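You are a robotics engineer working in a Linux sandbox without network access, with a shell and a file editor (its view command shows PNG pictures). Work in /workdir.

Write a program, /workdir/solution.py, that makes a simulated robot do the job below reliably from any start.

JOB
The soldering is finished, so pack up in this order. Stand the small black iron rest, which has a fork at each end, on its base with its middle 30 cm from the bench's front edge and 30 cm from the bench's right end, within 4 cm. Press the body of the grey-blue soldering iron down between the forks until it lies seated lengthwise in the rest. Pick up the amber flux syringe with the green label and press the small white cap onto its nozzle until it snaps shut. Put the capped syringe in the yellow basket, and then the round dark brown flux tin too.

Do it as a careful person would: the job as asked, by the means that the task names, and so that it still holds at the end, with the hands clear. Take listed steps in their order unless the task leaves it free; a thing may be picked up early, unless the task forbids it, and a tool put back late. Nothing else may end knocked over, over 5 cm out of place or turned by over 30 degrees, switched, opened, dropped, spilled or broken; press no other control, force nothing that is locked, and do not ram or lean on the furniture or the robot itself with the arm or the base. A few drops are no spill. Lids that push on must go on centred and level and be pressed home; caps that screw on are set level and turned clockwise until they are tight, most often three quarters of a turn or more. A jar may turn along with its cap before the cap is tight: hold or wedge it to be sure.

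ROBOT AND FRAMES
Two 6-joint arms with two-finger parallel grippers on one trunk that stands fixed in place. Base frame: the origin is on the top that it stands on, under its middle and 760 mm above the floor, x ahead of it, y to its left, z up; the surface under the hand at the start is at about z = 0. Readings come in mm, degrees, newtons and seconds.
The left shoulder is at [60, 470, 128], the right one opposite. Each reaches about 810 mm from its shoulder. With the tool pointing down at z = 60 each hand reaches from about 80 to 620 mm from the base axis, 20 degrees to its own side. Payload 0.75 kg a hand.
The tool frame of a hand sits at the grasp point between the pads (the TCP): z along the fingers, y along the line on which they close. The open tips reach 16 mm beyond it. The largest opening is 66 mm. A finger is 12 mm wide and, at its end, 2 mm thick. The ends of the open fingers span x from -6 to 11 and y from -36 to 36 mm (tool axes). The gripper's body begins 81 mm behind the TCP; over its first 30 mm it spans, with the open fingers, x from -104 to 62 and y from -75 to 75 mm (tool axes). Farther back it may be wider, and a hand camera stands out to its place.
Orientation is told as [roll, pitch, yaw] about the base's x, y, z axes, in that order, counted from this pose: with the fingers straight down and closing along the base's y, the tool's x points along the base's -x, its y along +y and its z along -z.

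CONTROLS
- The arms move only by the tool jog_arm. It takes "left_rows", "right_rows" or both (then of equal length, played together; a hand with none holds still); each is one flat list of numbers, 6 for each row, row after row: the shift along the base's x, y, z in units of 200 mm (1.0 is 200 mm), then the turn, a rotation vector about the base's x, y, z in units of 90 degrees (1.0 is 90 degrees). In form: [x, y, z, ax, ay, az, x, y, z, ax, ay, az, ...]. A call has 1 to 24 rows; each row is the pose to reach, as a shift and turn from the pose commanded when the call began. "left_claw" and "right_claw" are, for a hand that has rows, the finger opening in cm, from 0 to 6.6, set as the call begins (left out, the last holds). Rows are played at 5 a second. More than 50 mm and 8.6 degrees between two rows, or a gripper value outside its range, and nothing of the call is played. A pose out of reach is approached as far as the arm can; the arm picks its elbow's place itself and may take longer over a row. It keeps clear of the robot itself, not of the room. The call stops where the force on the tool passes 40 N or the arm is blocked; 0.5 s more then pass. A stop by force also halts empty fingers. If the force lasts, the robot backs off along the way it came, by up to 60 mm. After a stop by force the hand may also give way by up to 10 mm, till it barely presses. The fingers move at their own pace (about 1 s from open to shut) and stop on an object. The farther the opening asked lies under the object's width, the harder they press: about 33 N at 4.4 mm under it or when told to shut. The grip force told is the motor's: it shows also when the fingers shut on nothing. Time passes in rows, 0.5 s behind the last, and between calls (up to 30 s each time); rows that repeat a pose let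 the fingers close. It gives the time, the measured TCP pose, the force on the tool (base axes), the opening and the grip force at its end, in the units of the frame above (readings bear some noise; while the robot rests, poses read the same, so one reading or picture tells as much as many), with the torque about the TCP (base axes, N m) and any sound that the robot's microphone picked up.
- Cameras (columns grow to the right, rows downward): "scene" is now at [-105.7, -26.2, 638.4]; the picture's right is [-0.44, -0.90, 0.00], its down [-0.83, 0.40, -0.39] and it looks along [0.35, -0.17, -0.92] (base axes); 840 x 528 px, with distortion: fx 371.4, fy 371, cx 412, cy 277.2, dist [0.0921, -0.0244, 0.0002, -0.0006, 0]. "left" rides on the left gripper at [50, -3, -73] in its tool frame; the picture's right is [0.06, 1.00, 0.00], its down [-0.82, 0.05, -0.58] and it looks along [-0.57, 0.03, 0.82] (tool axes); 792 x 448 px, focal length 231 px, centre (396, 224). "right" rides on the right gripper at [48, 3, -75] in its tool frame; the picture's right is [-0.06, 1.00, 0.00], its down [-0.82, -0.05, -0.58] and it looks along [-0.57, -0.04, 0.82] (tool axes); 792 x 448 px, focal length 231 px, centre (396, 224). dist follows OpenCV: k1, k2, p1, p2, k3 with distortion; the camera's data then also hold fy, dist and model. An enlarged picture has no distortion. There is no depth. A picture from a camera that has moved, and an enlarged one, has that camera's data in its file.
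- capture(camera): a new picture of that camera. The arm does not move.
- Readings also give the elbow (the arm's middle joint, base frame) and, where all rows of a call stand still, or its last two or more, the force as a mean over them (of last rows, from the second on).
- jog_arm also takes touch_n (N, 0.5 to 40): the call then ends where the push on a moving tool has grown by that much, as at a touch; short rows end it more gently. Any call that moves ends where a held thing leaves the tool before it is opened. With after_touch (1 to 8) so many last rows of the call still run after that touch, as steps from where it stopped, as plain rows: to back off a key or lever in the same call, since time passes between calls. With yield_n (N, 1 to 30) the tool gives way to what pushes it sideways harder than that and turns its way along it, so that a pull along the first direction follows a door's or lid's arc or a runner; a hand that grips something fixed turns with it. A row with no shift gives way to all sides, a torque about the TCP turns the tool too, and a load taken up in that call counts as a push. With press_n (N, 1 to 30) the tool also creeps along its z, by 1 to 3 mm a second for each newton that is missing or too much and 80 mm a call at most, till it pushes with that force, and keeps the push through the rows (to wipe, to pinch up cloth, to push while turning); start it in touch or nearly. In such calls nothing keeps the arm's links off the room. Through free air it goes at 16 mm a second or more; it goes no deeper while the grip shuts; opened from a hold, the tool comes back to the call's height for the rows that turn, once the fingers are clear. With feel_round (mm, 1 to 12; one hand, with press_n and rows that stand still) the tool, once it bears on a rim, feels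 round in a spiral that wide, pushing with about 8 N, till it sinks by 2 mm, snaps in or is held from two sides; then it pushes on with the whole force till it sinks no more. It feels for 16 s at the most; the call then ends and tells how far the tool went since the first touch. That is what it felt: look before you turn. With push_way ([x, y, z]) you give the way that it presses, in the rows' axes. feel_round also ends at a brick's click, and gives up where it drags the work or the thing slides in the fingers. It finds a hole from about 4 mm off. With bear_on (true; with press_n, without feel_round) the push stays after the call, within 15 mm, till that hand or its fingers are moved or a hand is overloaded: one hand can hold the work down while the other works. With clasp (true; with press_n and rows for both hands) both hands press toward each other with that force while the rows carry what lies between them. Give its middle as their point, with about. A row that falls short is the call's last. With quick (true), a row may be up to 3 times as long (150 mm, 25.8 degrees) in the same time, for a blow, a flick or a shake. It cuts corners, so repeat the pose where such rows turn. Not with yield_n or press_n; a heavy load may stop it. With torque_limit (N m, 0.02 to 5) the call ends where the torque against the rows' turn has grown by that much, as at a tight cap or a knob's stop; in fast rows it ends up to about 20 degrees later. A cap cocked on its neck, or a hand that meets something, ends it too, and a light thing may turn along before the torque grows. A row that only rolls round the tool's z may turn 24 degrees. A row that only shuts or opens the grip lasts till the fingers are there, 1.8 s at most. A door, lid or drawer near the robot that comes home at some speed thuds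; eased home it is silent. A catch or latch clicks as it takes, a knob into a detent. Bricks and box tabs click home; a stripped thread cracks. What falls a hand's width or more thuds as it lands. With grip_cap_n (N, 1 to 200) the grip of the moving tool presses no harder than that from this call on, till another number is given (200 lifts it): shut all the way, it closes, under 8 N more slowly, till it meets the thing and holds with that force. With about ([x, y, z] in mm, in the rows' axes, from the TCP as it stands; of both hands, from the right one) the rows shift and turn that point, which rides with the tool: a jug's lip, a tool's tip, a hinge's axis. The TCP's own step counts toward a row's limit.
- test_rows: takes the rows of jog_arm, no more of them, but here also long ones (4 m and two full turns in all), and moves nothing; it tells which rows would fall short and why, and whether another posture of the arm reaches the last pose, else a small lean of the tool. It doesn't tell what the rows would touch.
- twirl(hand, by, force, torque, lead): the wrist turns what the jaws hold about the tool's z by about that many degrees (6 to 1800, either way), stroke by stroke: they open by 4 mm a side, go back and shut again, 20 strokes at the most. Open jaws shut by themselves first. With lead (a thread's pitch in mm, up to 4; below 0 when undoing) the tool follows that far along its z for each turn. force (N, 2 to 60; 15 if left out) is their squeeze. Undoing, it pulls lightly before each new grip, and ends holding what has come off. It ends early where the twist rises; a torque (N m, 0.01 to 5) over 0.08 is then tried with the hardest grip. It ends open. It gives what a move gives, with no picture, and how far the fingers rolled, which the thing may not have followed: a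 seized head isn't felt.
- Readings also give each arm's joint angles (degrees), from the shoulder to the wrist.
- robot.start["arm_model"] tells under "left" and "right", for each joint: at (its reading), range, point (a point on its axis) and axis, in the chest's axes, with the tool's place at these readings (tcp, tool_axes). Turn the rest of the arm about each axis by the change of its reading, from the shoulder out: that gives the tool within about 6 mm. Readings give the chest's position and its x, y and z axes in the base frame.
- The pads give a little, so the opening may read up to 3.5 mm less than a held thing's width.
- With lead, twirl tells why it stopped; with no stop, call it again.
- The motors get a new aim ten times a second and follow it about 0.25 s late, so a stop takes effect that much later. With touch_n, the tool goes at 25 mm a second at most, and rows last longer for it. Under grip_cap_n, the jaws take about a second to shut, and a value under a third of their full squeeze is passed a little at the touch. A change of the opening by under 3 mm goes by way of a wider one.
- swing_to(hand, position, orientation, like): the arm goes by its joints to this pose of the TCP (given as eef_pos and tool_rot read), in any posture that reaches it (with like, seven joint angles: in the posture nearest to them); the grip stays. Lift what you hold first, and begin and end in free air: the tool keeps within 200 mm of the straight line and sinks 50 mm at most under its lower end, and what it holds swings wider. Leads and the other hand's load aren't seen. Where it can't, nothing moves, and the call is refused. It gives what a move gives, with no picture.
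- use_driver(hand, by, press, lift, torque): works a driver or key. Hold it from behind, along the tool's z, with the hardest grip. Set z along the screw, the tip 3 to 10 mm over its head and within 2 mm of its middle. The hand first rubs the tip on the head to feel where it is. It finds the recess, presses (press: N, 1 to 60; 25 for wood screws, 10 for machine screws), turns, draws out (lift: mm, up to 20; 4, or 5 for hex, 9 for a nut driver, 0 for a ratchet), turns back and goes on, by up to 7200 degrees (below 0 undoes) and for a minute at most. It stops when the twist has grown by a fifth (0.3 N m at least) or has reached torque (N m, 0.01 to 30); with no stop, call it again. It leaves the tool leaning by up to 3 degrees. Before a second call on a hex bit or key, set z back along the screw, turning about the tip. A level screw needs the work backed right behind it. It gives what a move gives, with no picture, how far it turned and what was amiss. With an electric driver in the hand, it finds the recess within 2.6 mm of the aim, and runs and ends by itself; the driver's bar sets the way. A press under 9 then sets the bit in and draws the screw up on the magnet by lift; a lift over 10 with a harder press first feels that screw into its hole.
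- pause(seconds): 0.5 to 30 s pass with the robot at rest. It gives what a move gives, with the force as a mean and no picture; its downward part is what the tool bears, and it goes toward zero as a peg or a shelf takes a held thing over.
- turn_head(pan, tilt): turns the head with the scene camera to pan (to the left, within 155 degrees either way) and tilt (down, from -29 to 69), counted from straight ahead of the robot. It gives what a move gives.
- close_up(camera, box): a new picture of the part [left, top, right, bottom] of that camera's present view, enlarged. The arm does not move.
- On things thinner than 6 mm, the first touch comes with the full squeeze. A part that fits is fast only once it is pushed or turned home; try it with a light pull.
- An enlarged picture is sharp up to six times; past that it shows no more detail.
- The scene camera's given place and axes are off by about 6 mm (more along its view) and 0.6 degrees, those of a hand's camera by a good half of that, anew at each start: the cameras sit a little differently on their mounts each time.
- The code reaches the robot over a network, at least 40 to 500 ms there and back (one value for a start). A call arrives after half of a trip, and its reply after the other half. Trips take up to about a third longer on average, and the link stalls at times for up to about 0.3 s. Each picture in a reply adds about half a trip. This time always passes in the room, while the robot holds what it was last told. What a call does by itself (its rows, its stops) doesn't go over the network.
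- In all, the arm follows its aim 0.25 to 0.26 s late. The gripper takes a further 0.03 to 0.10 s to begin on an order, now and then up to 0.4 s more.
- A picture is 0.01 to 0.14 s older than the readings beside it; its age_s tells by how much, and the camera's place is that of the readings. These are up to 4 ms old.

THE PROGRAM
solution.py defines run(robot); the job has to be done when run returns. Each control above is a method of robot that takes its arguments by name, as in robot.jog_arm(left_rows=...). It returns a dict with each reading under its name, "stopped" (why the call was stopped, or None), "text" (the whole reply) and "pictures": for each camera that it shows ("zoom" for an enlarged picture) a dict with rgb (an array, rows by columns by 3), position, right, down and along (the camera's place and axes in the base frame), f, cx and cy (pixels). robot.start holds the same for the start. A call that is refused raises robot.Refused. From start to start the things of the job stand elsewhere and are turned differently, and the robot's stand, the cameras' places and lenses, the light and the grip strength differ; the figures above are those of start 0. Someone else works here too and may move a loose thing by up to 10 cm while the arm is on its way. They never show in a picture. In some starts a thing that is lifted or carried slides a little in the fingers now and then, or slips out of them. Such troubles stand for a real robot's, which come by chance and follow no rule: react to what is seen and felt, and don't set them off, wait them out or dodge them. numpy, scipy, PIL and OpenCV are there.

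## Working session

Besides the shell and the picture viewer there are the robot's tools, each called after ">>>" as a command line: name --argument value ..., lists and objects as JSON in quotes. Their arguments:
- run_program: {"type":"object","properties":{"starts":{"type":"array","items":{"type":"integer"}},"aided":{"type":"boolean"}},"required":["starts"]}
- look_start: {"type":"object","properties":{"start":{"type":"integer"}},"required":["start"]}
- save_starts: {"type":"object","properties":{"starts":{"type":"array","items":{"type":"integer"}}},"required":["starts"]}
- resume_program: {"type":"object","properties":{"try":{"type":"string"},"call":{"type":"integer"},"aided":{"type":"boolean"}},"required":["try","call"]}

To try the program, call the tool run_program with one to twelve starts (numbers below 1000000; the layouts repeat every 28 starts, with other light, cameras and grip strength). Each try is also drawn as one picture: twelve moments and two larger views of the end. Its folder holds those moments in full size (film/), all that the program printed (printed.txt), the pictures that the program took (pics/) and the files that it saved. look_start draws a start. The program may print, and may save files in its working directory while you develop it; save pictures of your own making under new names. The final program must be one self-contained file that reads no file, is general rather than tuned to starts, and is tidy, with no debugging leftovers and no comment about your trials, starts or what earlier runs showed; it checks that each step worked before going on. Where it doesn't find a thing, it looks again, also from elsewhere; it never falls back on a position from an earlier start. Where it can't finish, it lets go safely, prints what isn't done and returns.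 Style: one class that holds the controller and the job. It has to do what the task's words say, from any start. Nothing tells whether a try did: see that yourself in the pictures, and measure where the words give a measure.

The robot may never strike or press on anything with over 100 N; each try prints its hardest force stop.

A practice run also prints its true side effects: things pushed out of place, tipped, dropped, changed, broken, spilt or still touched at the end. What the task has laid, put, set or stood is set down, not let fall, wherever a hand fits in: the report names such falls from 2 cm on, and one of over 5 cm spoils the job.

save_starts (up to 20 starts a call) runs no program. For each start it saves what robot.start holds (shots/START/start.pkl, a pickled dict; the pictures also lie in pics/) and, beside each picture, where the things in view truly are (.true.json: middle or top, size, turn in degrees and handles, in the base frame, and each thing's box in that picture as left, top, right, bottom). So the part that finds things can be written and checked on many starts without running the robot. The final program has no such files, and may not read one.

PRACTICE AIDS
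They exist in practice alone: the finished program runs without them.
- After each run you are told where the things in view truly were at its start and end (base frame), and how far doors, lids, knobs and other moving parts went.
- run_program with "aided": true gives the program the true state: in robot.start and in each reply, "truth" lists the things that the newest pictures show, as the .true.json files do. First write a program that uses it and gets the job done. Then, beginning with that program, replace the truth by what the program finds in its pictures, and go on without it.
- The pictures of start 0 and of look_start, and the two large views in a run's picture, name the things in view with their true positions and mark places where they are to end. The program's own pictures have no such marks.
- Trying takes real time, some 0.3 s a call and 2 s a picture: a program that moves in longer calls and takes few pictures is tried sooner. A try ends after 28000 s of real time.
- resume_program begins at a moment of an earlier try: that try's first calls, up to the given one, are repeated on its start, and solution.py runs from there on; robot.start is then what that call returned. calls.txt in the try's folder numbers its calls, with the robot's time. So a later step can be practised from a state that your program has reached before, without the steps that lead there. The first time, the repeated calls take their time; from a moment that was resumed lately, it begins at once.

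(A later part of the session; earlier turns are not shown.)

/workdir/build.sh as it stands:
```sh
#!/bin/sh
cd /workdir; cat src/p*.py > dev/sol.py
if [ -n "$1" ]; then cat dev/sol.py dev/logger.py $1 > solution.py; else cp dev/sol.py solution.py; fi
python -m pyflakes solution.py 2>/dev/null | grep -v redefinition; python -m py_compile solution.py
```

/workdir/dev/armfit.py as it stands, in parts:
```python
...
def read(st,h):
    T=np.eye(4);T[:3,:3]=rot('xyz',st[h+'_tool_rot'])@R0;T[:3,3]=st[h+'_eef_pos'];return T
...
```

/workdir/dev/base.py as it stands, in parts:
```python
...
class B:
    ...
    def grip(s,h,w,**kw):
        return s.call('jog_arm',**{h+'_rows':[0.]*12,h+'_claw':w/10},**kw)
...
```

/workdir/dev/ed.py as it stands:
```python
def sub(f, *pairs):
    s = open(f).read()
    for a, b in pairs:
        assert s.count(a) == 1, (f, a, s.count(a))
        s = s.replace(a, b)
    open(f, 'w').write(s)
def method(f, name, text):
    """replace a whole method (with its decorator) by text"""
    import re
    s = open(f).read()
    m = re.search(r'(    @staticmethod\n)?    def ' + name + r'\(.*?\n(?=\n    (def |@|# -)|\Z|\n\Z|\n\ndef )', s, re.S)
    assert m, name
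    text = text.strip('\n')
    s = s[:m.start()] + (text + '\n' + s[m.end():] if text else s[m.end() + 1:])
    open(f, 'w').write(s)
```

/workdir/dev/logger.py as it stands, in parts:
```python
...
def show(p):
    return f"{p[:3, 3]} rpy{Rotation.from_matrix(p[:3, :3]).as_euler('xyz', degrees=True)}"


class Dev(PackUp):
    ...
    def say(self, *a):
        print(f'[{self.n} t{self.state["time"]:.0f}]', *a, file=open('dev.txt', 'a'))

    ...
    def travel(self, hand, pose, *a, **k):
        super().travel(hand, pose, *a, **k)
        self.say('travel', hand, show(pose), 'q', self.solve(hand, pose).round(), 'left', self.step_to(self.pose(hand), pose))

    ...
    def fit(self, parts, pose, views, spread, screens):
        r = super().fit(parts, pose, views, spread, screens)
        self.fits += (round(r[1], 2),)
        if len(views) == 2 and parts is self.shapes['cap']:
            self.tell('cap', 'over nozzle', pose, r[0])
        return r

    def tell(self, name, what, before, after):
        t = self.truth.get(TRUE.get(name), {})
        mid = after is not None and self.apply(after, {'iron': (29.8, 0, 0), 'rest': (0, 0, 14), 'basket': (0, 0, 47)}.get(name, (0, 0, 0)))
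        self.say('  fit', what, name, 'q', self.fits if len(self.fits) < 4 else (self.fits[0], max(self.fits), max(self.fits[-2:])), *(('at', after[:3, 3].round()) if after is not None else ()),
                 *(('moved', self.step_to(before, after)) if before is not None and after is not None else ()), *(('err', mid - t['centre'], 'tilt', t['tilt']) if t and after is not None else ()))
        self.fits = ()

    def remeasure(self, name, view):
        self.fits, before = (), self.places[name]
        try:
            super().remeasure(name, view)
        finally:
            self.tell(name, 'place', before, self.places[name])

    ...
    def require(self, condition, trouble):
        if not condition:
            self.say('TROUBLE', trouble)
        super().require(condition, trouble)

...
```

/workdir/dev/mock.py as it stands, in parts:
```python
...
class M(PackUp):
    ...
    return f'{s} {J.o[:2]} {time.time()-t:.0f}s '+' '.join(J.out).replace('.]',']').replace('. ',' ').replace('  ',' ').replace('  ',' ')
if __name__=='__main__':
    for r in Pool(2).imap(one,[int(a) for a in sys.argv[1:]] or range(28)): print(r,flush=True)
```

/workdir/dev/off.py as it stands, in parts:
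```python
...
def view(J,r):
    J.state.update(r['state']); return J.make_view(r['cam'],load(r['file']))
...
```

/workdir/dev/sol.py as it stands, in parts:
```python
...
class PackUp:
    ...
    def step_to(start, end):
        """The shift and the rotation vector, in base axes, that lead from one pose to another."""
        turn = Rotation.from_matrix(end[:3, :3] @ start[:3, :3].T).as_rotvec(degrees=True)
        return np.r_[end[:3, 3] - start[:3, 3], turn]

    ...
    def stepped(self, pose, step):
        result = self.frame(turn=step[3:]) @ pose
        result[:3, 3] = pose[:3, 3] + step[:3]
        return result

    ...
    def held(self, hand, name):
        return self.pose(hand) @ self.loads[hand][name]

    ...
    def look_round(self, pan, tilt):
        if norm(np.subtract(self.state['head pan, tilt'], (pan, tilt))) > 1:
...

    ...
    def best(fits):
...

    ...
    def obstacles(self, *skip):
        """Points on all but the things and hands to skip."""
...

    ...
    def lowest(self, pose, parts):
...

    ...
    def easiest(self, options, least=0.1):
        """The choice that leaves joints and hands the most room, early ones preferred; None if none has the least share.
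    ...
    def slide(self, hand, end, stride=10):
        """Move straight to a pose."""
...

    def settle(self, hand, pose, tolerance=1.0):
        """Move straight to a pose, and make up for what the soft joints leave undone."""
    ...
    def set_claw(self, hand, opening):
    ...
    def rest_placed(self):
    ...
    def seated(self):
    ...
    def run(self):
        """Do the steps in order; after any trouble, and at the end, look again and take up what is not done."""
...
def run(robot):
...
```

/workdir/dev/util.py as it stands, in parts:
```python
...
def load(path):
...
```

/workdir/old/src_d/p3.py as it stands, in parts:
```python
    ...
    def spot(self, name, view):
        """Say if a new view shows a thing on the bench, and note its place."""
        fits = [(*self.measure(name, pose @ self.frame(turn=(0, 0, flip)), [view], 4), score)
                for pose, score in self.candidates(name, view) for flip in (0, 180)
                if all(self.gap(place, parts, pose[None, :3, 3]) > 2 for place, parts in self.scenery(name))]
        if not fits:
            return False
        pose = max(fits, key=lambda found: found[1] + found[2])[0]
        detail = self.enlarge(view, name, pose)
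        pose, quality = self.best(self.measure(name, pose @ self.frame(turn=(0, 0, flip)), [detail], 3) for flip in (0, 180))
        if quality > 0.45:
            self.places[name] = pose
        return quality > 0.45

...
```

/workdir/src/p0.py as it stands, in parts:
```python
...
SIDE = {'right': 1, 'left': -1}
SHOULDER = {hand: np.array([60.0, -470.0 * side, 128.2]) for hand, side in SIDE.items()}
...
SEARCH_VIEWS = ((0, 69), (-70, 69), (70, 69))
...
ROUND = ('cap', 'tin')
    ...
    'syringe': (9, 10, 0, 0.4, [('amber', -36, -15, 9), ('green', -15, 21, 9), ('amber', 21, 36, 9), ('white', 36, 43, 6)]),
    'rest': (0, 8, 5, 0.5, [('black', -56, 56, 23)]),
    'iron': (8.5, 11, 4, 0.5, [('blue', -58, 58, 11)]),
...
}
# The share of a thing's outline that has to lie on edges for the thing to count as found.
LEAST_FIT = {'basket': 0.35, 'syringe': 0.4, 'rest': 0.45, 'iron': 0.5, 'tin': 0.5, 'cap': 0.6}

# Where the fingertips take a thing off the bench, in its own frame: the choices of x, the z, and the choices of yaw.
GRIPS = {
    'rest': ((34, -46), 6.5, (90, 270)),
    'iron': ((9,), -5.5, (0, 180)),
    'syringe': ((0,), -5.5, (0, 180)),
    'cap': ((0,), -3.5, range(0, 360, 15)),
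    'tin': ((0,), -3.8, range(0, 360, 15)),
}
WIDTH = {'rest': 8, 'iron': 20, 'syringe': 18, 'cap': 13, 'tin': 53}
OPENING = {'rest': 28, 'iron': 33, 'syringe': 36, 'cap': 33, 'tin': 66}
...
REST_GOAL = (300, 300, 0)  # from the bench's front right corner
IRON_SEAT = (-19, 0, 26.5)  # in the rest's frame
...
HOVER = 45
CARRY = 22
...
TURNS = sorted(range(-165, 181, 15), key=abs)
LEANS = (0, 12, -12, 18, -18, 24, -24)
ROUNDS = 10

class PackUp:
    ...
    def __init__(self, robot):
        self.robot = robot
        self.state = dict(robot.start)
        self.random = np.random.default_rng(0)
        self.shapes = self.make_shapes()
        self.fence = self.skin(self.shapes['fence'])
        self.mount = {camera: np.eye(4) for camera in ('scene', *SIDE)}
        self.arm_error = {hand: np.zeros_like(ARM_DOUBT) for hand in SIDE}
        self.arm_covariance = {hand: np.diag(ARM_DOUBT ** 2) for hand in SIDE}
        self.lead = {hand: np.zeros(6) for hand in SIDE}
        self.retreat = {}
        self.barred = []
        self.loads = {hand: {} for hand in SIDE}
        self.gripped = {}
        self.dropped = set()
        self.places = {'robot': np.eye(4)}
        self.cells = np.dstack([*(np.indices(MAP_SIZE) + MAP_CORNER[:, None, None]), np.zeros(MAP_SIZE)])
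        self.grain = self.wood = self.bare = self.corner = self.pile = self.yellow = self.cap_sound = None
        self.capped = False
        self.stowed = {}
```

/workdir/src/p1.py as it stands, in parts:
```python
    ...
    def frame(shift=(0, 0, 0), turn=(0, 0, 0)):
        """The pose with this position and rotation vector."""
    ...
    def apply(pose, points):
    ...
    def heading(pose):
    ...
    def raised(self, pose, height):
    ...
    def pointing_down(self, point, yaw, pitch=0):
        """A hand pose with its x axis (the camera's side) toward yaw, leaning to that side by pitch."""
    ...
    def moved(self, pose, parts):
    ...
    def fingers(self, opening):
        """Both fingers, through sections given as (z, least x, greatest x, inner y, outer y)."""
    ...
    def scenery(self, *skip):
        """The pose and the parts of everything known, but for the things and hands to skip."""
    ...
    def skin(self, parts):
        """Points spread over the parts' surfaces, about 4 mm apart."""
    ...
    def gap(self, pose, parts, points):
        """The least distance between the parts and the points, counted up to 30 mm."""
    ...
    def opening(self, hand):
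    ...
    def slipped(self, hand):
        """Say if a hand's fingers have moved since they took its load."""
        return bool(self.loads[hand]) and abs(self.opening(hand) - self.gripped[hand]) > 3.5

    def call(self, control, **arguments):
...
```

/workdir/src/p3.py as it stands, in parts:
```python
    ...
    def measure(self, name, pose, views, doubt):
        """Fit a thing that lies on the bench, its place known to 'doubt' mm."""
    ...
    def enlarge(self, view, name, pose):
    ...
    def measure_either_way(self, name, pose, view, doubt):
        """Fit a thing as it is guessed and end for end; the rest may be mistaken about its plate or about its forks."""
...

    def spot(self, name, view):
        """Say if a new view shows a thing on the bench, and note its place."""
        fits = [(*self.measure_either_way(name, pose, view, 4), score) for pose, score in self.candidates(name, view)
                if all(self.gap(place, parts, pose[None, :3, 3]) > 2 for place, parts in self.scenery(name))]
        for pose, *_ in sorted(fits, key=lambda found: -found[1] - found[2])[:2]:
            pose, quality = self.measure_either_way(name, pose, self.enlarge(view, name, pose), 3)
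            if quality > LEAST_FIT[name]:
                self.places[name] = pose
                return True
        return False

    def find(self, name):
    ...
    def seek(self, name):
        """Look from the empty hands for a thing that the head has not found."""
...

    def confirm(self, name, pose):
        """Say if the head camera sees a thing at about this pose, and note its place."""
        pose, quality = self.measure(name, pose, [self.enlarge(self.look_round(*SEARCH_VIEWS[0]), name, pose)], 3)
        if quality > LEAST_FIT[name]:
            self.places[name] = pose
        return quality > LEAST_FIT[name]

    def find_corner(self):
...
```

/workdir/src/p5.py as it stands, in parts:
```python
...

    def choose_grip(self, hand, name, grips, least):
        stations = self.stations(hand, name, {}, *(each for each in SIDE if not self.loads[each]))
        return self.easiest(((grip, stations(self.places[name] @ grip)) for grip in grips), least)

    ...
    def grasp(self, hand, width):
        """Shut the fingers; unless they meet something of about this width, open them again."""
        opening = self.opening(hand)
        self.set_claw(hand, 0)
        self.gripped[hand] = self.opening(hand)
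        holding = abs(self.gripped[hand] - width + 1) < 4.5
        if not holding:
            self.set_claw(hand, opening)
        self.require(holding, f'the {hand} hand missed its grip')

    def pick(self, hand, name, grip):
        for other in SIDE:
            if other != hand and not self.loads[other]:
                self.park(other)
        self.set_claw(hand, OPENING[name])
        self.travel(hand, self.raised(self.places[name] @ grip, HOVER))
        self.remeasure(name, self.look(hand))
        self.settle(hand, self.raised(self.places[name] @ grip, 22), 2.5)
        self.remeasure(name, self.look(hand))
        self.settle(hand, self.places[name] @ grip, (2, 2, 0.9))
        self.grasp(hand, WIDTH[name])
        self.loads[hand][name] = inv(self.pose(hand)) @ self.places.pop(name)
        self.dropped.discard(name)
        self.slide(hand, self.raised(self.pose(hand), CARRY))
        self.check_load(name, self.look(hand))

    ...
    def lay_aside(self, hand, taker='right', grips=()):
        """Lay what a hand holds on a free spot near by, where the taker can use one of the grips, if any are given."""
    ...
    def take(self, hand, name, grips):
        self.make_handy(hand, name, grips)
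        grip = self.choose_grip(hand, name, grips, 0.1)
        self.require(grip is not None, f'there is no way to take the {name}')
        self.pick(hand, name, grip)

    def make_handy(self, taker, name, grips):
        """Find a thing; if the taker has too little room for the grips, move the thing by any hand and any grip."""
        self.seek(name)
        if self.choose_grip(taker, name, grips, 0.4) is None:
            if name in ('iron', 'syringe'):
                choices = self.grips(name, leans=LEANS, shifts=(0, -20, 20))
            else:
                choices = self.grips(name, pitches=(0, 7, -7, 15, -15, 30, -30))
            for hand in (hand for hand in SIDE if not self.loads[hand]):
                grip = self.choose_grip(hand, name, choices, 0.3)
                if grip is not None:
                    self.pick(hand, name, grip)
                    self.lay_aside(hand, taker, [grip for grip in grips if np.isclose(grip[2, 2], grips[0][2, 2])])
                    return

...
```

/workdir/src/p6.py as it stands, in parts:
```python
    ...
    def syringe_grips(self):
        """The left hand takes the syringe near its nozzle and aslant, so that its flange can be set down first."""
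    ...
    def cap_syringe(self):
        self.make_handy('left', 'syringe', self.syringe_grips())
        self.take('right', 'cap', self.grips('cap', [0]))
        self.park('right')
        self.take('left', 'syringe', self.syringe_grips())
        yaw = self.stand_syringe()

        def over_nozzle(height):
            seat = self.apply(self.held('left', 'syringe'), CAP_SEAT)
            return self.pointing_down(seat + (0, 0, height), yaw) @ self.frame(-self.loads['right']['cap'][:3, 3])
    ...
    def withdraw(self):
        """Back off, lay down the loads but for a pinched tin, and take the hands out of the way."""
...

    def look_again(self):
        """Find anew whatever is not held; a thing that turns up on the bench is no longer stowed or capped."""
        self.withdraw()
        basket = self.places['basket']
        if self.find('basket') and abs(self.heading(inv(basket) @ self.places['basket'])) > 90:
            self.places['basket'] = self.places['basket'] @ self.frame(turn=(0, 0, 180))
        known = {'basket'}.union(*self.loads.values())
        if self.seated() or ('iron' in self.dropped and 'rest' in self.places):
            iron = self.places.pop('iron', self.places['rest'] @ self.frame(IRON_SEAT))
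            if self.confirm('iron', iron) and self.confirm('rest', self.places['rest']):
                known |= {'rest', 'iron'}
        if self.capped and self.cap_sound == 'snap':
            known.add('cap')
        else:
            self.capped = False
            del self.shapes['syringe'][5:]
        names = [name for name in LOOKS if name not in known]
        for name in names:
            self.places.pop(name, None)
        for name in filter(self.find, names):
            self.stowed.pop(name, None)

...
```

```bash
cd /workdir && cat > dev/x.py <<'EOF'
from ed import *
sub('src/p0.py',
("'rest': 0.45, 'iron': 0.5,","'rest': 0.45, 'iron': 0.42,"),
("'rest': (0, 8, 5, 0.5,","'rest': (0, 8, 5, 0.35,"),
("""WIDTH = {""","""SPARE_SHIFTS = {'iron': (-20, 20, 40, -61), 'syringe': (-15, 15, -28, 28)}
WIDTH = {"""),
("""LEANS = (0, 12, -12, 18, -18, 24, -24)
""",""),
("""        self.dropped = set()
""","""        self.dropped = set()
        self.sightings = {}
"""))
sub('src/p1.py',
("""        \"\"\"Say if a hand's fingers have moved since they took its load.\"\"\"
        return bool(self.loads[hand]) and abs(self.opening(hand) - self.gripped[hand]) > 3.5
""","""        \"\"\"Say if a hand's fingers have shut farther than its load allows.\"\"\"
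        return bool(self.loads[hand]) and self.opening(hand) < self.gripped[hand] - 5.5
"""))
sub('src/p3.py',
("""            pose, quality = self.measure_either_way(name, pose, self.enlarge(view, name, pose), 3)
            if quality > LEAST_FIT[name]:
                self.places[name] = pose
                return True
        return False
""","""            detail = self.enlarge(view, name, pose)
            if self.accept(name, detail, *self.measure_either_way(name, pose, detail, 3)):
                return True
        return False
"""),
("""    def spot(self""","""    def accept(self, name, view, pose, quality):
        \"\"\"Say if a fit is good enough; if so, note the thing's place and the view that shows it.\"\"\"
        if quality > LEAST_FIT[name]:
            self.places[name], self.sightings[name] = pose, view
        return quality > LEAST_FIT[name]

    def spot(self"""))
method('src/p3.py','confirm','''
    def confirm(self, name, pose):
        """Say if the head camera sees a thing at about this pose, and note its place."""
        detail = self.enlarge(self.look_round(*SEARCH_VIEWS[0]), name, pose)
        pose, quality = self.measure(name, pose, [detail], 3)
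        return quality > 0.6 and self.accept(name, detail, pose, quality)
''')
method('src/p5.py','grips','''
    def grips(self, name, pitches=(0, 7, -7, 15, -15), leans=(0,), shifts=(0,), lifts=(0,)):
        """Hand poses in a thing's own frame that take it off the bench; they pitch about the line on which they close."""
        xs, z, yaws = GRIPS[name]
        return [self.pointing_down((x + shift, 0, z + lift), yaw, pitch) @ self.frame(turn=(lean, 0, 0))
                for lean, lift, pitch, shift, x, yaw in product(leans, lifts, pitches, shifts, xs, yaws)]

    def spare_grips(self, name):
        """Grips that are just good enough to move a thing out of a tight place."""
        leans = (0,) if name in ROUND else (0, 12, -12, 18, -18, 24, -24)
        return self.grips(name, (0, 15, -15, 30, -30), leans, (0, *SPARE_SHIFTS.get(name, ())), (0, 4))

    def over_grip(self, name, grip, height=0):
        """The hand's pose that high over a grip on a thing, such that the open fingers stay off the bench."""
        pose, bench = self.places[name] @ grip, min(3, self.lowest(self.places[name], self.shapes[name]))
        return self.raised(pose, height + max(0, bench + 1.2 - self.lowest(pose, self.fingers(OPENING[name]))))
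''')
method('src/p5.py','choose_grip','''
    def choose_grip(self, hand, name, grips, least=0.1, skip=()):
        stations = self.stations(hand, name, {}, *skip, *(each for each in SIDE if not self.loads[each]))
        return self.easiest(((grip, stations(self.over_grip(name, grip))) for grip in grips), least)
''')
method('src/p5.py','remeasure','''
    def measure_propped(self, name, view):
        """Fit a thing that may lie on another or on its side, by this view and the one in which it was found."""
        pose, sighting = self.places[name], self.sightings[name]
        ray = (sighting['pose'] - pose)[:3, 3]
        rolls = (0, 30, -30, 60, -60, 90) if name in SPARE_SHIFTS else (0, 15, -15)
        guesses = [self.frame(ray * height / ray[2]) @ pose @ self.frame(turn=(0, pitch, 0)) @ self.frame(turn=(roll, 0, 0))
                   for height, pitch, roll in product((2, 10, 18, 26), (0, 10, -10), rolls)]
        for spread in ((3, 3, 3, 8, 4, 4), (2, 2, 2, 4, 2, 2)):
            fits = [self.fit(self.shapes[name], guess, [sighting, view], spread, self.scenery(*self.places)) for guess in guesses]
            guesses = [pose for pose, _ in sorted(fits, key=lambda found: -found[1])[:5]]
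        return self.best(fits)

    def remeasure(self, name, view):
        """Measure a thing from close by, and make sure that it is still there; whichever side is up counts as its top."""
        spread = (3, 3, 1 if view['placed'] and name != 'rest' else 3, 0.3, 0.3, 0 if name in ROUND else 2)
        pose, quality = self.fit(self.shapes[name], self.places[name], [view], spread, self.scenery(name))
        if quality < 0.55 and name in self.sightings and name in WIDTH:
            propped, better = self.measure_propped(name, view)
            pose, quality = self.best([(pose, quality), (propped, better - 0.1)])
        self.require(quality > 0.4, f'the {name} is not where it was')
        roll = self.frame(turn=(90 * round(np.degrees(np.arctan2(pose[2, 1], pose[2, 2])) / 90), 0, 0))
        self.places[name], self.shapes[name] = pose @ inv(roll), self.moved(roll, self.shapes[name])
''')
sub('src/p5.py',
("""        self.gripped[hand] = self.opening(hand)
        holding = abs(self.gripped[hand] - width + 1) < 4.5
""","""        self.gripped[hand] = width
        holding = abs(self.opening(hand) - width) < 5.5
"""),
("self.travel(hand, self.raised(self.places[name] @ grip, HOVER))","self.travel(hand, self.over_grip(name, grip, HOVER))"),
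("self.settle(hand, self.raised(self.places[name] @ grip, 22), 2.5)","self.settle(hand, self.over_grip(name, grip, CARRY), 2.5)"),
("self.settle(hand, self.places[name] @ grip, (2, 2, 0.9))","self.settle(hand, self.over_grip(name, grip), (2, 2, 0.9))"),
("""        self.dropped.discard(name)
""","""        self.sightings.pop(name, None)
        self.dropped.discard(name)
"""),
("self.choose_grip(hand, name, grips, 0.1)","self.choose_grip(hand, name, grips)"))
method('src/p5.py','make_handy','''
    def make_handy(self, taker, name, grips):
        """Find a thing; if the taker has too little room for the grips, move it, at worst brushing the job's other things."""
        self.seek(name)
        if self.choose_grip(taker, name, grips, 0.4) is not None:
            return
        for skip, hand in product(((), WIDTH), (hand for hand in SIDE if not self.loads[hand])):
            spare = self.choose_grip(hand, name, self.spare_grips(name), 0.2, skip)
            if spare is not None:
                self.pick(hand, name, spare)
                self.lay_aside(hand, taker, [grip for grip in grips if np.isclose(grip[2, 2], grips[0][2, 2])])
                return
''')
method('src/p6.py','look_again','''
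    def look_again(self):
        """Find anew whatever is not held, the topmost first; a thing that turns up on the bench is no longer stowed."""
        self.withdraw()
        basket = self.places['basket']
        if self.find('basket') and abs(self.heading(inv(basket) @ self.places['basket'])) > 90:
            self.places['basket'] = self.places['basket'] @ self.frame(turn=(0, 0, 180))
        if self.cap_sound != 'snap':
            self.capped = False
            del self.shapes['syringe'][5:]
        known = set().union(*self.loads.values(), ['cap'] if self.capped else [])
        expected = {name: self.places.pop(name, None) for name in ('iron', 'rest', 'syringe', 'tin', 'cap') if name not in known}
        if expected['iron'] is None and expected['rest'] is not None:
            expected['iron'] = expected['rest'] @ self.frame(IRON_SEAT)
        for name in sorted(expected, key=lambda name: name not in self.dropped):
            if (expected[name] is not None and self.confirm(name, expected[name])) or self.find(name):
                self.stowed.pop(name, None)
''')
sub('dev/logger.py',("self.fits if len(self.fits) < 4 else (self.fits[0], max(self.fits), max(self.fits[-2:]))","self.fits if len(self.fits) < 4 else (len(self.fits), self.fits[0], max(self.fits), max(self.fits[-3:]))"))
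EOF
python dev/x.py && ./build.sh dev/full.py && cat > dev/t35.py <<'EOF'
"""random displacement of one thing: can it be taken?"""
from mock import *
def one(k):
    cv2.setNumThreads(1); r=np.random.default_rng(k); s=k%28; J=M(s); name=sys.argv[1]
    order=['rest','iron','cap','syringe','tin']; i=order.index(name)
    if i>0: J.places['rest']=J.frame(J.apply(J.corner,REST_GOAL),(0,0,J.heading(J.places['rest'])))
    if i>1: J.places['iron']=J.places['rest']@J.frame(IRON_SEAT)
    if i>3: J.places.pop('cap'); J.places.pop('syringe')
    p0=J.places[name]; ob=J.obstacles(name,*SIDE)
    for _ in range(200):
        a=r.uniform(0,7); p=J.frame(r.uniform(60,100)*np.array([np.cos(a),np.sin(a),0]))@p0@J.frame(turn=(0,0,r.uniform(-30,30)))
        pts=J.apply(p,J.skin(J.shapes[name]))
        if J.gap(p,J.shapes[name],ob)>4 and J.apply(inv(J.corner),pts)[:,:2].min()>5: break
    J.places[name]=p; t=time.time()
    for h in SIDE: J.P[h]=J.pointing_down(SHOULDER[h] + (170, 110 * SIDE[h], 50), 180 + 33 * SIDE[h])
    try:
        if name=='syringe': J.take('left',name,J.syringe_grips())
        else: J.take('right',name,J.grips(name,[0]) if name=='cap' else J.grips(name))
    except SystemError: pass
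    o=[x for x in J.out if x[:2] in('R:','L:','FA') or (x[0]=='z' and int(x[1:])>60)]
    return len(o)>1 or 'FAIL' in o[0], f'{s} {p[:2,3].round()} {J.heading(p):.0f} {time.time()-t:.0f}s '+' '.join(o)
if __name__=='__main__':
    R=Pool(2).map(one,range(int(sys.argv[2])))
    print(sys.argv[1],sum(a for a,_ in R),'awkward',sum('FAIL' in b for _,b in R),'fail')
    for a,b in R:
        if 'FAIL' in b or (a and len(sys.argv)>3): print(b)
EOF
export OMP_NUM_THREADS=1; timeout 280 python dev/t35.py iron 56 v; timeout 250 python dev/t35.py rest 56 v
```

```text
iron 10 awkward 0 fail
2 [ 172. -359.] 160 9s R:iron/15 R:iron
8 [ 121. -369.] -25 12s R:iron(2.7,4)/35 R:iron
20 [  76. -276.] 174 1s R:iron/15 R:iron
23 [ 113. -314.] -16 4s R:iron/12 R:iron
25 [ 125. -302.] 156 2s R:iron/30 R:iron
2 [ 167. -328.] 165 10s R:iron R:iron
6 [ 149. -328.] -68 1s R:iron R:iron
14 [ 176. -360.] 161 7s R:iron/15 R:iron
23 [ 108. -347.] -5 8s R:iron/32 R:iron
25 [ 132. -310.] 168 2s R:iron(2.4,14)/15 R:iron
rest 1 awkward 0 fail
12 [338. -24.] 137 11s R:rest/35 z99 R:rest
```

```bash
cd /workdir && cat > dev/x.py <<'EOF'
from ed import *
sub('src/p0.py',
("""# The share of a thing's outline that has to lie on edges for the thing to count as found.
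LEAST_FIT = {'basket': 0.35, 'syringe': 0.4, 'rest': 0.45, 'iron': 0.42, 'tin': 0.5, 'cap': 0.6}
""","""# The share of a thing's outline that has to lie on edges for the thing to count as seen, from afar and from close by.
FAR_FIT = {'basket': 0.35, 'syringe': 0.4, 'rest': 0.45, 'iron': 0.42, 'tin': 0.5, 'cap': 0.6}
NEAR_FIT = {'basket': 0.35, 'syringe': 0.42, 'rest': 0.5, 'iron': 0.5, 'tin': 0.45, 'cap': 0.5}
"""))
s=open('src/p3.py').read().replace('LEAST_FIT','FAR_FIT'); open('src/p3.py','w').write(s)
sub('src/p5.py',
("""        \"\"\"Fit a thing that may lie on another or on its side, by this view""","""        \"\"\"The pose of a thing that may lie on another or on its side, by this view"""),
("        return self.best(fits)\n","        return guesses[0]\n"),
("""        if quality < 0.55 and name in self.sightings and name in WIDTH:
            propped, better = self.measure_propped(name, view)
            pose, quality = self.best([(pose, quality), (propped, better - 0.1)])
        self.require(quality > 0.4, f""","""        if quality < NEAR_FIT[name] + 0.1 and name in self.sightings and name in WIDTH:
            propped, better = self.fit(self.shapes[name], self.measure_propped(name, view), [view], np.ones(6), self.scenery(name))
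            pose, quality = self.best([(pose, quality), (propped, better - 0.05)])
        self.require(quality > NEAR_FIT[name], f"""))
EOF
python dev/x.py; cat > dev/drop.py <<'EOF'


class Stop(BaseException):
    pass


def main(J):
    rng = np.random.default_rng(int(abs(sum(J.state['right_eef_pos'])) * 10))
    travel, left = J.travel, [3]

    def dropping(hand, pose):
        if 'iron' in J.loads[hand] and left[0] and pose[2, 3] > 45:
            left[0] -= 1
            share = rng.choice((0.93, 0.85, 0.6))
            step = J.step_to(J.pose(hand), pose) * (share, share, 1, share, share, share)
            J.retreat.pop(hand, None)
            J.slide(hand, J.raised(J.pose(hand), step[2]))
            J.slide(hand, J.stepped(J.pose(hand), step * (1, 1, 0, 1, 1, 1)), 25)
            J.say('DROP', share, show(J.held(hand, 'iron')))
            J.set_claw(hand, 24)
            J.set_claw(hand, 0)
        travel(hand, pose)

    def stop():
        J.look_again()
        J.say('END', J.rest_placed(), J.seated())
        raise Stop

    J.travel, J.cap_syringe = dropping, stop
    try:
        J.run()
    except Stop:
        pass
EOF
./build.sh dev/drop.py
```

```text
(no output)
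```

>>> run_program --starts '[31,34,35,37,44,29]' --aided true

```text
start 31: the program ran to its end; ended at 474 s after 255 calls; force stops 0; side effects: iron key was changed; picture: runs/024_start31/film.png
truly, at the start (base frame, mm): soldering iron rest middle [317.0, -145.0, 14.0], turned -31.0 degrees; repair bench top [294.0, 118.0, 0.0], turned -90.0 degrees; cordless soldering iron middle [26.0, -193.0, 9.0], turned 94.0 degrees; iron rest top [322.0, -148.0, 18.0], turned -31.0 degrees; flux syringe middle [121.0, -166.0, 9.0], turned -81.0 degrees; yellow basket middle [274.0, 120.0, 47.0], turned -90.0 degrees; burnt flux tin middle [113.0, -42.0, 5.0], turned -107.0 degrees; yellow tester screwdriver middle [408.0, 471.0, 9.0], turned 40.0 degrees; green precision screwdriver middle [475.0, 421.0, 10.0], turned -6.0 degrees; black SIM tray middle [461.0, 480.0, 3.0], turned 118.0 degrees; blue rear housing middle [426.0, 590.0, 10.0], turned 48.0 degrees; long tweezers middle [294.0, 196.0, 98.0], turned -92.0 degrees; red opened phone middle [260.0, 300.0, 4.0], turned 0.0 degrees; yellow precision screwdriver middle [471.0, 465.0, 10.0], turned -156.0 degrees; thin grey flex strip middle [470.0, 400.0, 3.0], turned -16.0 degrees; charging board middle [280.0, -370.0, 3.0], turned -90.0 degrees
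truly, at the end (base frame, mm): soldering iron rest middle [237.0, -218.0, 14.0], turned -35.0 degrees; repair bench top [294.0, 118.0, 0.0], turned -90.0 degrees; cordless soldering iron middle [247.0, -224.0, 28.0], turned -35.0 degrees; iron rest top [242.0, -222.0, 18.0], turned -35.0 degrees; flux syringe middle [112.0, -166.0, 9.0], turned -94.0 degrees; yellow basket middle [274.0, 120.0, 47.0], turned -90.0 degrees; burnt flux tin middle [113.0, -42.0, 5.0], turned -107.0 degrees; red opened phone middle [260.0, 300.0, 4.0], turned 0.0 degrees; long tweezers middle [294.0, 196.0, 98.0], turned -92.0 degrees; charging board middle [280.0, -370.0, 3.0], turned -90.0 degrees; power bank button middle [364.0, -395.0, 19.0], slid to -0.0 (shut 0.0, open 2.0); soldering iron power button middle [197.0, -178.0, 28.0], slid to -0.0 (shut 0.0, open 2.0); dark rubber block middle [276.0, 116.0, 101.0], turned -87.0 degrees; yellow tester screwdriver middle [408.0, 471.0, 9.0], turned 40.0 degrees; blue pry tool middle [255.0, 144.0, 9.0], turned -90.0 degrees; charger power button middle [427.0, -282.0, 25.0], slid to -0.0 (shut 0.0, open 2.0)
truly, parts that move: power bank button slides from 0 (shut) to 2 (open) mm: -0 at the start, -0 to -0 on the way, -0 at the end; soldering iron power button slides from 0 (shut) to 2 (open) mm: -0 at the start, -0 to 1.5 on the way, -0 at the end; hot plate dial turns from -50 (shut) to 50 (open) degrees: -50 at the start, -50 to -50 on the way, -50 at the end; charger power button slides from 0 (shut) to 2 (open) mm: -0 at the start, -0 to -0 on the way, -0 at the end; charger lid turns from 0 (shut) to 105 (open) degrees: -0 at the start, -0 to -0 on the way, -0 at the end; hot plate power button slides from 0 (shut) to 2 (open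) mm: -0 at the start, -0 to -0 on the way, -0 at the end
Looking again, because the rest is not where it was
Looking again, because the load of the right hand has slipped
Looking again, because the load of the right hand has slipped
Looking again, because the load of the right hand has slipped

start 34: the program ran to its end; ended at 430 s after 278 calls; force stops 0; side effects: none; picture: runs/024_start34/film.png
truly, at the start (base frame, mm): soldering iron rest middle [365.0, -101.0, 14.0], turned -138.0 degrees; cordless soldering iron middle [110.0, -303.0, 9.0], turned -90.0 degrees; iron rest top [361.0, -105.0, 18.0], turned -138.0 degrees; flux syringe middle [121.0, -166.0, 9.0], turned -81.0 degrees; yellow basket middle [275.0, 120.0, 47.0], turned -90.0 degrees; burnt flux tin middle [146.0, -30.0, 5.0], turned -56.0 degrees; yellow tester screwdriver middle [408.0, 471.0, 9.0], turned 40.0 degrees; green precision screwdriver middle [475.0, 421.0, 10.0], turned -6.0 degrees; yellow precision screwdriver middle [471.0, 465.0, 10.0], turned -156.0 degrees; black SIM tray middle [461.0, 480.0, 3.0], turned 118.0 degrees; power bank button middle [364.0, -395.0, 19.0], slid to -0.0 (shut 0.0, open 2.0); charger power button middle [427.0, -282.0, 25.0], slid to -0.0 (shut 0.0, open 2.0); charging board middle [280.0, -370.0, 3.0], turned -90.0 degrees; thin grey flex strip middle [470.0, 400.0, 3.0], turned -16.0 degrees; blue rear housing middle [426.0, 590.0, 10.0], turned 48.0 degrees; silver SIM tray middle [512.0, 437.0, 3.0], turned -134.0 degrees
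truly, at the end (base frame, mm): soldering iron rest middle [237.0, -228.0, 14.0], turned -143.0 degrees; repair bench top [294.0, 117.0, 0.0], turned -90.0 degrees; cordless soldering iron middle [227.0, -236.0, 27.0], turned -144.0 degrees; iron rest top [232.0, -232.0, 18.0], turned -143.0 degrees; flux syringe middle [121.0, -166.0, 9.0], turned -81.0 degrees; yellow basket middle [275.0, 120.0, 47.0], turned -90.0 degrees; burnt flux tin middle [146.0, -30.0, 5.0], turned -56.0 degrees; charging board middle [280.0, -370.0, 3.0], turned -90.0 degrees; red opened phone middle [260.0, 300.0, 4.0], turned 0.0 degrees; long tweezers middle [294.0, 196.0, 98.0], turned -92.0 degrees; power bank button middle [364.0, -395.0, 19.0], slid to -0.0 (shut 0.0, open 2.0); soldering iron power button middle [281.0, -196.0, 36.0], slid to -0.0 (shut 0.0, open 2.0); yellow tester screwdriver middle [408.0, 471.0, 9.0], turned 40.0 degrees; dark rubber block middle [276.0, 116.0, 101.0], turned -87.0 degrees; charger power button middle [427.0, -282.0, 25.0], slid to -0.0 (shut 0.0, open 2.0); blue pry tool middle [255.0, 144.0, 9.0], turned -90.0 degrees
truly, parts that move: power bank button slides from 0 (shut) to 2 (open) mm: -0 at the start, -0 to -0 on the way, -0 at the end; charger power button slides from 0 (shut) to 2 (open) mm: -0 at the start, -0 to -0 on the way, -0 at the end; soldering iron power button slides from 0 (shut) to 2 (open) mm: -0 at the start, -0 to -0 on the way, -0 at the end; hot plate dial turns from -50 (shut) to 50 (open) degrees: -50 at the start, -50 to -50 on the way, -50 at the end; charger lid turns from 0 (shut) to 105 (open) degrees: -0 at the start, -0 to -0 on the way, -0 at the end; hot plate power button slides from 0 (shut) to 2 (open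) mm: -0 at the start, -0 to -0 on the way, -0 at the end
Looking again, because the load of the right hand has slipped
Looking again, because the load of the right hand has slipped
Looking again, because the load of the right hand has slipped
Looking again, because the right hand missed its grip

start 35: the program ran to its end; ended at 517 s after 317 calls; force stops 1, the hardest at 40 N; side effects: none; picture: runs/024_start35/film.png
truly, at the start (base frame, mm): soldering iron rest middle [346.0, -171.0, 14.0], turned 83.0 degrees; cordless soldering iron middle [-9.0, -247.0, 9.0], turned -106.0 degrees; iron rest top [347.0, -165.0, 18.0], turned 83.0 degrees; flux syringe middle [121.0, -166.0, 9.0], turned -81.0 degrees; yellow basket middle [275.0, 120.0, 47.0], turned -90.0 degrees; burnt flux tin middle [52.0, -96.0, 5.0], turned 156.0 degrees; yellow tester screwdriver middle [408.0, 471.0, 9.0], turned 40.0 degrees; power bank button middle [364.0, -395.0, 19.0], slid to -0.0 (shut 0.0, open 2.0); green precision screwdriver middle [475.0, 421.0, 10.0], turned -6.0 degrees; yellow precision screwdriver middle [471.0, 465.0, 10.0], turned -156.0 degrees; black SIM tray middle [461.0, 480.0, 3.0], turned 118.0 degrees; charging board middle [280.0, -370.0, 3.0], turned -90.0 degrees; charger power button middle [427.0, -282.0, 25.0], slid to -0.0 (shut 0.0, open 2.0); thin grey flex strip middle [470.0, 400.0, 3.0], turned -16.0 degrees; blue rear housing middle [426.0, 590.0, 10.0], turned 48.0 degrees; silver SIM tray middle [512.0, 437.0, 3.0], turned -134.0 degrees
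truly, at the end (base frame, mm): soldering iron rest middle [236.0, -223.0, 14.0], turned 81.0 degrees; repair bench top [294.0, 117.0, 0.0], turned -90.0 degrees; cordless soldering iron middle [238.0, -212.0, 28.0], turned 80.0 degrees; iron rest top [237.0, -217.0, 18.0], turned 81.0 degrees; flux syringe middle [121.0, -166.0, 9.0], turned -81.0 degrees; yellow basket middle [275.0, 120.0, 47.0], turned -90.0 degrees; burnt flux tin middle [52.0, -96.0, 5.0], turned 156.0 degrees; red opened phone middle [260.0, 300.0, 4.0], turned 0.0 degrees; charging board middle [280.0, -370.0, 3.0], turned -90.0 degrees; long tweezers middle [294.0, 196.0, 98.0], turned -92.0 degrees; power bank button middle [364.0, -395.0, 19.0], slid to -0.0 (shut 0.0, open 2.0); yellow tester screwdriver middle [408.0, 471.0, 9.0], turned 40.0 degrees; dark rubber block middle [276.0, 116.0, 101.0], turned -87.0 degrees; blue pry tool middle [255.0, 144.0, 9.0], turned -90.0 degrees; charger power button middle [427.0, -282.0, 25.0], slid to -0.0 (shut 0.0, open 2.0); wireless power bank middle [445.0, -370.0, 9.0], turned -90.0 degrees
truly, parts that move: power bank button slides from 0 (shut) to 2 (open) mm: -0 at the start, -0 to -0 on the way, -0 at the end; charger power button slides from 0 (shut) to 2 (open) mm: -0 at the start, -0 to -0 on the way, -0 at the end; soldering iron power button slides from 0 (shut) to 2 (open) mm: -0 at the start, -0 to -0 on the way, -0 at the end; hot plate dial turns from -50 (shut) to 50 (open) degrees: -50 at the start, -50 to -50 on the way, -50 at the end; charger lid turns from 0 (shut) to 105 (open) degrees: -0 at the start, -0 to -0 on the way, -0 at the end; hot plate power button slides from 0 (shut) to 2 (open) mm: -0 at the start, -0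 to -0 on the way, -0 at the end
Looking again, because the load of the right hand has slipped
Looking again, because the load of the right hand has slipped
Looking again, because the load of the right hand has slipped
Looking again, because the right hand is held up
Looking again, because the right arm was stopped: stopped in row 6 (right hand): the force on the tool passed its limit at 40 N (the readings are from after the stop); the commanded pose is now the measured one

start 37: the program ran to its end; ended at 373 s after 238 calls; force stops 0; side effects: flux syringe was dragged, not carried; picture: runs/024_start37/film.png
truly, at the start (base frame, mm): soldering iron rest middle [291.0, -154.0, 14.0], turned -70.0 degrees; cordless soldering iron middle [50.0, -263.0, 9.0], turned 108.0 degrees; iron rest top [293.0, -160.0, 18.0], turned -70.0 degrees; flux syringe middle [121.0, -166.0, 9.0], turned -81.0 degrees; yellow basket middle [274.0, 120.0, 47.0], turned -90.0 degrees; burnt flux tin middle [93.0, 63.0, 5.0], turned 83.0 degrees; power bank button middle [364.0, -395.0, 19.0], slid to -0.0 (shut 0.0, open 2.0); yellow tester screwdriver middle [408.0, 471.0, 9.0], turned 40.0 degrees; green precision screwdriver middle [475.0, 421.0, 10.0], turned -6.0 degrees; yellow precision screwdriver middle [471.0, 465.0, 10.0], turned -156.0 degrees; black SIM tray middle [461.0, 480.0, 3.0], turned 118.0 degrees; charging board middle [280.0, -370.0, 3.0], turned -90.0 degrees; thin grey flex strip middle [470.0, 400.0, 3.0], turned -16.0 degrees; wireless power bank middle [445.0, -370.0, 9.0], turned -90.0 degrees; blue rear housing middle [426.0, 590.0, 10.0], turned 48.0 degrees; charger power button middle [427.0, -282.0, 25.0], slid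 to -0.0 (shut 0.0, open 2.0)
truly, at the end (base frame, mm): soldering iron rest middle [236.0, -221.0, 14.0], turned -71.0 degrees; repair bench top [294.0, 118.0, 0.0], turned -90.0 degrees; cordless soldering iron middle [240.0, -233.0, 27.0], turned -71.0 degrees; iron rest top [238.0, -227.0, 18.0], turned -71.0 degrees; flux syringe middle [115.0, -109.0, 9.0], turned -81.0 degrees; yellow basket middle [274.0, 120.0, 47.0], turned -90.0 degrees; burnt flux tin middle [93.0, 63.0, 5.0], turned 83.0 degrees; charging board middle [280.0, -370.0, 3.0], turned -90.0 degrees; red opened phone middle [260.0, 300.0, 4.0], turned 0.0 degrees; long tweezers middle [294.0, 196.0, 98.0], turned -92.0 degrees; power bank button middle [364.0, -395.0, 19.0], slid to -0.0 (shut 0.0, open 2.0); yellow tester screwdriver middle [408.0, 471.0, 9.0], turned 40.0 degrees; dark rubber block middle [276.0, 116.0, 101.0], turned -87.0 degrees; blue pry tool middle [255.0, 144.0, 9.0], turned -90.0 degrees; charger power button middle [427.0, -282.0, 25.0], slid to -0.0 (shut 0.0, open 2.0); wireless power bank middle [445.0, -370.0, 9.0], turned -90.0 degrees
truly, parts that move: power bank button slides from 0 (shut) to 2 (open) mm: -0 at the start, -0 to -0 on the way, -0 at the end; charger power button slides from 0 (shut) to 2 (open) mm: -0 at the start, -0 to -0 on the way, -0 at the end; soldering iron power button slides from 0 (shut) to 2 (open) mm: -0 at the start, -0 to 1.5 on the way, -0 at the end; hot plate dial turns from -50 (shut) to 50 (open) degrees: -50 at the start, -50 to -50 on the way, -50 at the end; charger lid turns from 0 (shut) to 105 (open) degrees: -0 at the start, -0 to -0 on the way, -0 at the end; left phone screw turns from 0 (shut) to 1080 (open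) degrees: 1080 at the start, 1080 to 1080 on the way, 1080 at the end
Looking again, because the load of the right hand has slipped
Looking again, because the load of the right hand has slipped
Looking again, because the load of the right hand has slipped

start 44: the program ran to its end; ended at 381 s after 238 calls; force stops 1, the hardest at 42 N; side effects: none; picture: runs/024_start44/film.png
truly, at the start (base frame, mm): soldering iron rest middle [379.0, -169.0, 14.0], turned -104.0 degrees; repair bench top [294.0, 67.0, 0.0], turned -90.0 degrees; cordless soldering iron middle [31.0, -301.0, 9.0], turned -76.0 degrees; iron rest top [378.0, -175.0, 18.0], turned -104.0 degrees; flux syringe middle [121.0, -216.0, 9.0], turned -81.0 degrees; yellow basket middle [275.0, 70.0, 47.0], turned -90.0 degrees; burnt flux tin middle [115.0, -62.0, 5.0], turned -54.0 degrees; yellow tester screwdriver middle [408.0, 421.0, 9.0], turned 40.0 degrees; charger power button middle [427.0, -332.0, 25.0], slid to -0.0 (shut 0.0, open 2.0); charging board middle [280.0, -420.0, 3.0], turned -90.0 degrees; blue rear housing middle [426.0, 540.0, 10.0], turned 48.0 degrees; power bank button middle [364.0, -445.0, 19.0], slid to -0.0 (shut 0.0, open 2.0); charger lid middle [486.0, -299.0, 33.0], turned to -0.0 degrees (shut 0.0, open 105.0); black SIM tray middle [461.0, 430.0, 3.0], turned 118.0 degrees; syringe cap middle [220.0, -150.0, 6.0], turned -90.0 degrees; green precision screwdriver middle [475.0, 371.0, 10.0], turned -6.0 degrees
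truly, at the end (base frame, mm): soldering iron rest middle [238.0, -272.0, 14.0], turned -104.0 degrees; repair bench top [294.0, 67.0, 0.0], turned -90.0 degrees; cordless soldering iron middle [233.0, -283.0, 27.0], turned -105.0 degrees; iron rest top [236.0, -278.0, 18.0], turned -104.0 degrees; flux syringe middle [121.0, -216.0, 9.0], turned -81.0 degrees; yellow basket middle [275.0, 70.0, 47.0], turned -90.0 degrees; burnt flux tin middle [115.0, -62.0, 5.0], turned -54.0 degrees; charging board middle [280.0, -420.0, 3.0], turned -90.0 degrees; soldering iron power button middle [250.0, -218.0, 36.0], slid to -0.0 (shut 0.0, open 2.0); red opened phone middle [260.0, 250.0, 4.0], turned 0.0 degrees; power bank button middle [364.0, -445.0, 19.0], slid to -0.0 (shut 0.0, open 2.0); yellow tester screwdriver middle [408.0, 421.0, 9.0], turned 40.0 degrees; long tweezers middle [294.0, 146.0, 98.0], turned -92.0 degrees; charger power button middle [427.0, -332.0, 25.0], slid to -0.0 (shut 0.0, open 2.0); syringe cap middle [220.0, -150.0, 6.0], turned -90.0 degrees; wireless power bank middle [445.0, -420.0, 9.0], turned -90.0 degrees
truly, parts that move: charger power button slides from 0 (shut) to 2 (open) mm: -0 at the start, -0 to -0 on the way, -0 at the end; power bank button slides from 0 (shut) to 2 (open) mm: -0 at the start, -0 to -0 on the way, -0 at the end; charger lid turns from 0 (shut) to 105 (open) degrees: -0 at the start, -0 to -0 on the way, -0 at the end; soldering iron power button slides from 0 (shut) to 2 (open) mm: -0 at the start, -0 to -0 on the way, -0 at the end; hot plate dial turns from -50 (shut) to 50 (open) degrees: -50 at the start, -50 to -50 on the way, -50 at the end; hot plate power button slides from 0 (shut) to 2 (open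) mm: -0 at the start, -0 to -0 on the way, -0 at the end
Looking again, because the load of the right hand has slipped
Looking again, because the right arm was stopped: stopped in row 5 (right hand): the force on the tool passed its limit at 42 N (the readings are from after the stop); the commanded pose is now the measured one
Looking again, because the load of the right hand has slipped
Looking again, because the load of the right hand has slipped

start 29: the program ran to its end; ended at 368 s after 241 calls; force stops 0; side effects: none; picture: runs/024_start29/film.png
truly, at the start (base frame, mm): soldering iron rest middle [346.0, -103.0, 14.0], turned -140.0 degrees; cordless soldering iron middle [81.0, -290.0, 9.0], turned -41.0 degrees; iron rest top [341.0, -107.0, 18.0], turned -140.0 degrees; flux syringe middle [121.0, -166.0, 9.0], turned -81.0 degrees; yellow basket middle [275.0, 120.0, 47.0], turned -90.0 degrees; burnt flux tin middle [188.0, -50.0, 5.0], turned 168.0 degrees; power bank button middle [364.0, -395.0, 19.0], slid to -0.0 (shut 0.0, open 2.0); yellow tester screwdriver middle [408.0, 471.0, 9.0], turned 40.0 degrees; green precision screwdriver middle [475.0, 421.0, 10.0], turned -6.0 degrees; yellow precision screwdriver middle [471.0, 465.0, 10.0], turned -156.0 degrees; black SIM tray middle [461.0, 480.0, 3.0], turned 118.0 degrees; charging board middle [280.0, -370.0, 3.0], turned -90.0 degrees; thin grey flex strip middle [470.0, 400.0, 3.0], turned -16.0 degrees; blue rear housing middle [426.0, 590.0, 10.0], turned 48.0 degrees; silver SIM tray middle [512.0, 437.0, 3.0], turned -134.0 degrees; wireless power bank middle [445.0, -370.0, 9.0], turned -90.0 degrees
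truly, at the end (base frame, mm): soldering iron rest middle [236.0, -222.0, 14.0], turned -140.0 degrees; repair bench top [294.0, 117.0, 0.0], turned -90.0 degrees; cordless soldering iron middle [226.0, -230.0, 27.0], turned -141.0 degrees; iron rest top [231.0, -226.0, 18.0], turned -140.0 degrees; flux syringe middle [119.0, -164.0, 9.0], turned -84.0 degrees; yellow basket middle [275.0, 120.0, 47.0], turned -90.0 degrees; burnt flux tin middle [188.0, -50.0, 5.0], turned 168.0 degrees; red opened phone middle [260.0, 300.0, 4.0], turned 0.0 degrees; long tweezers middle [294.0, 196.0, 98.0], turned -92.0 degrees; charging board middle [280.0, -370.0, 3.0], turned -90.0 degrees; power bank button middle [364.0, -395.0, 19.0], slid to -0.0 (shut 0.0, open 2.0); soldering iron power button middle [278.0, -187.0, 36.0], slid to -0.0 (shut 0.0, open 2.0); yellow tester screwdriver middle [408.0, 471.0, 9.0], turned 40.0 degrees; dark rubber block middle [276.0, 116.0, 101.0], turned -87.0 degrees; blue pry tool middle [255.0, 144.0, 9.0], turned -90.0 degrees; charger power button middle [427.0, -282.0, 25.0], slid to -0.0 (shut 0.0, open 2.0)
truly, parts that move: power bank button slides from 0 (shut) to 2 (open) mm: -0 at the start, -0 to -0 on the way, -0 at the end; charger power button slides from 0 (shut) to 2 (open) mm: -0 at the start, -0 to -0 on the way, -0 at the end; soldering iron power button slides from 0 (shut) to 2 (open) mm: -0 at the start, -0 to -0 on the way, -0 at the end; hot plate dial turns from -50 (shut) to 50 (open) degrees: -50 at the start, -50 to -50 on the way, -50 at the end; charger lid turns from 0 (shut) to 105 (open) degrees: -0 at the start, -0 to -0 on the way, -0 at the end; left phone screw turns from 0 (shut) to 1080 (open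) degrees: 1080 at the start, 1080 to 1080 on the way, 1080 at the end; hot plate power button slides from 0 (shut) to 2 (open) mm: -0 at the start, -0 to -0 on the way, -0 at the end
Looking again, because the load of the right hand has slipped
Looking again, because the load of the right hand has slipped
Looking again, because the load of the right hand has slipped
```

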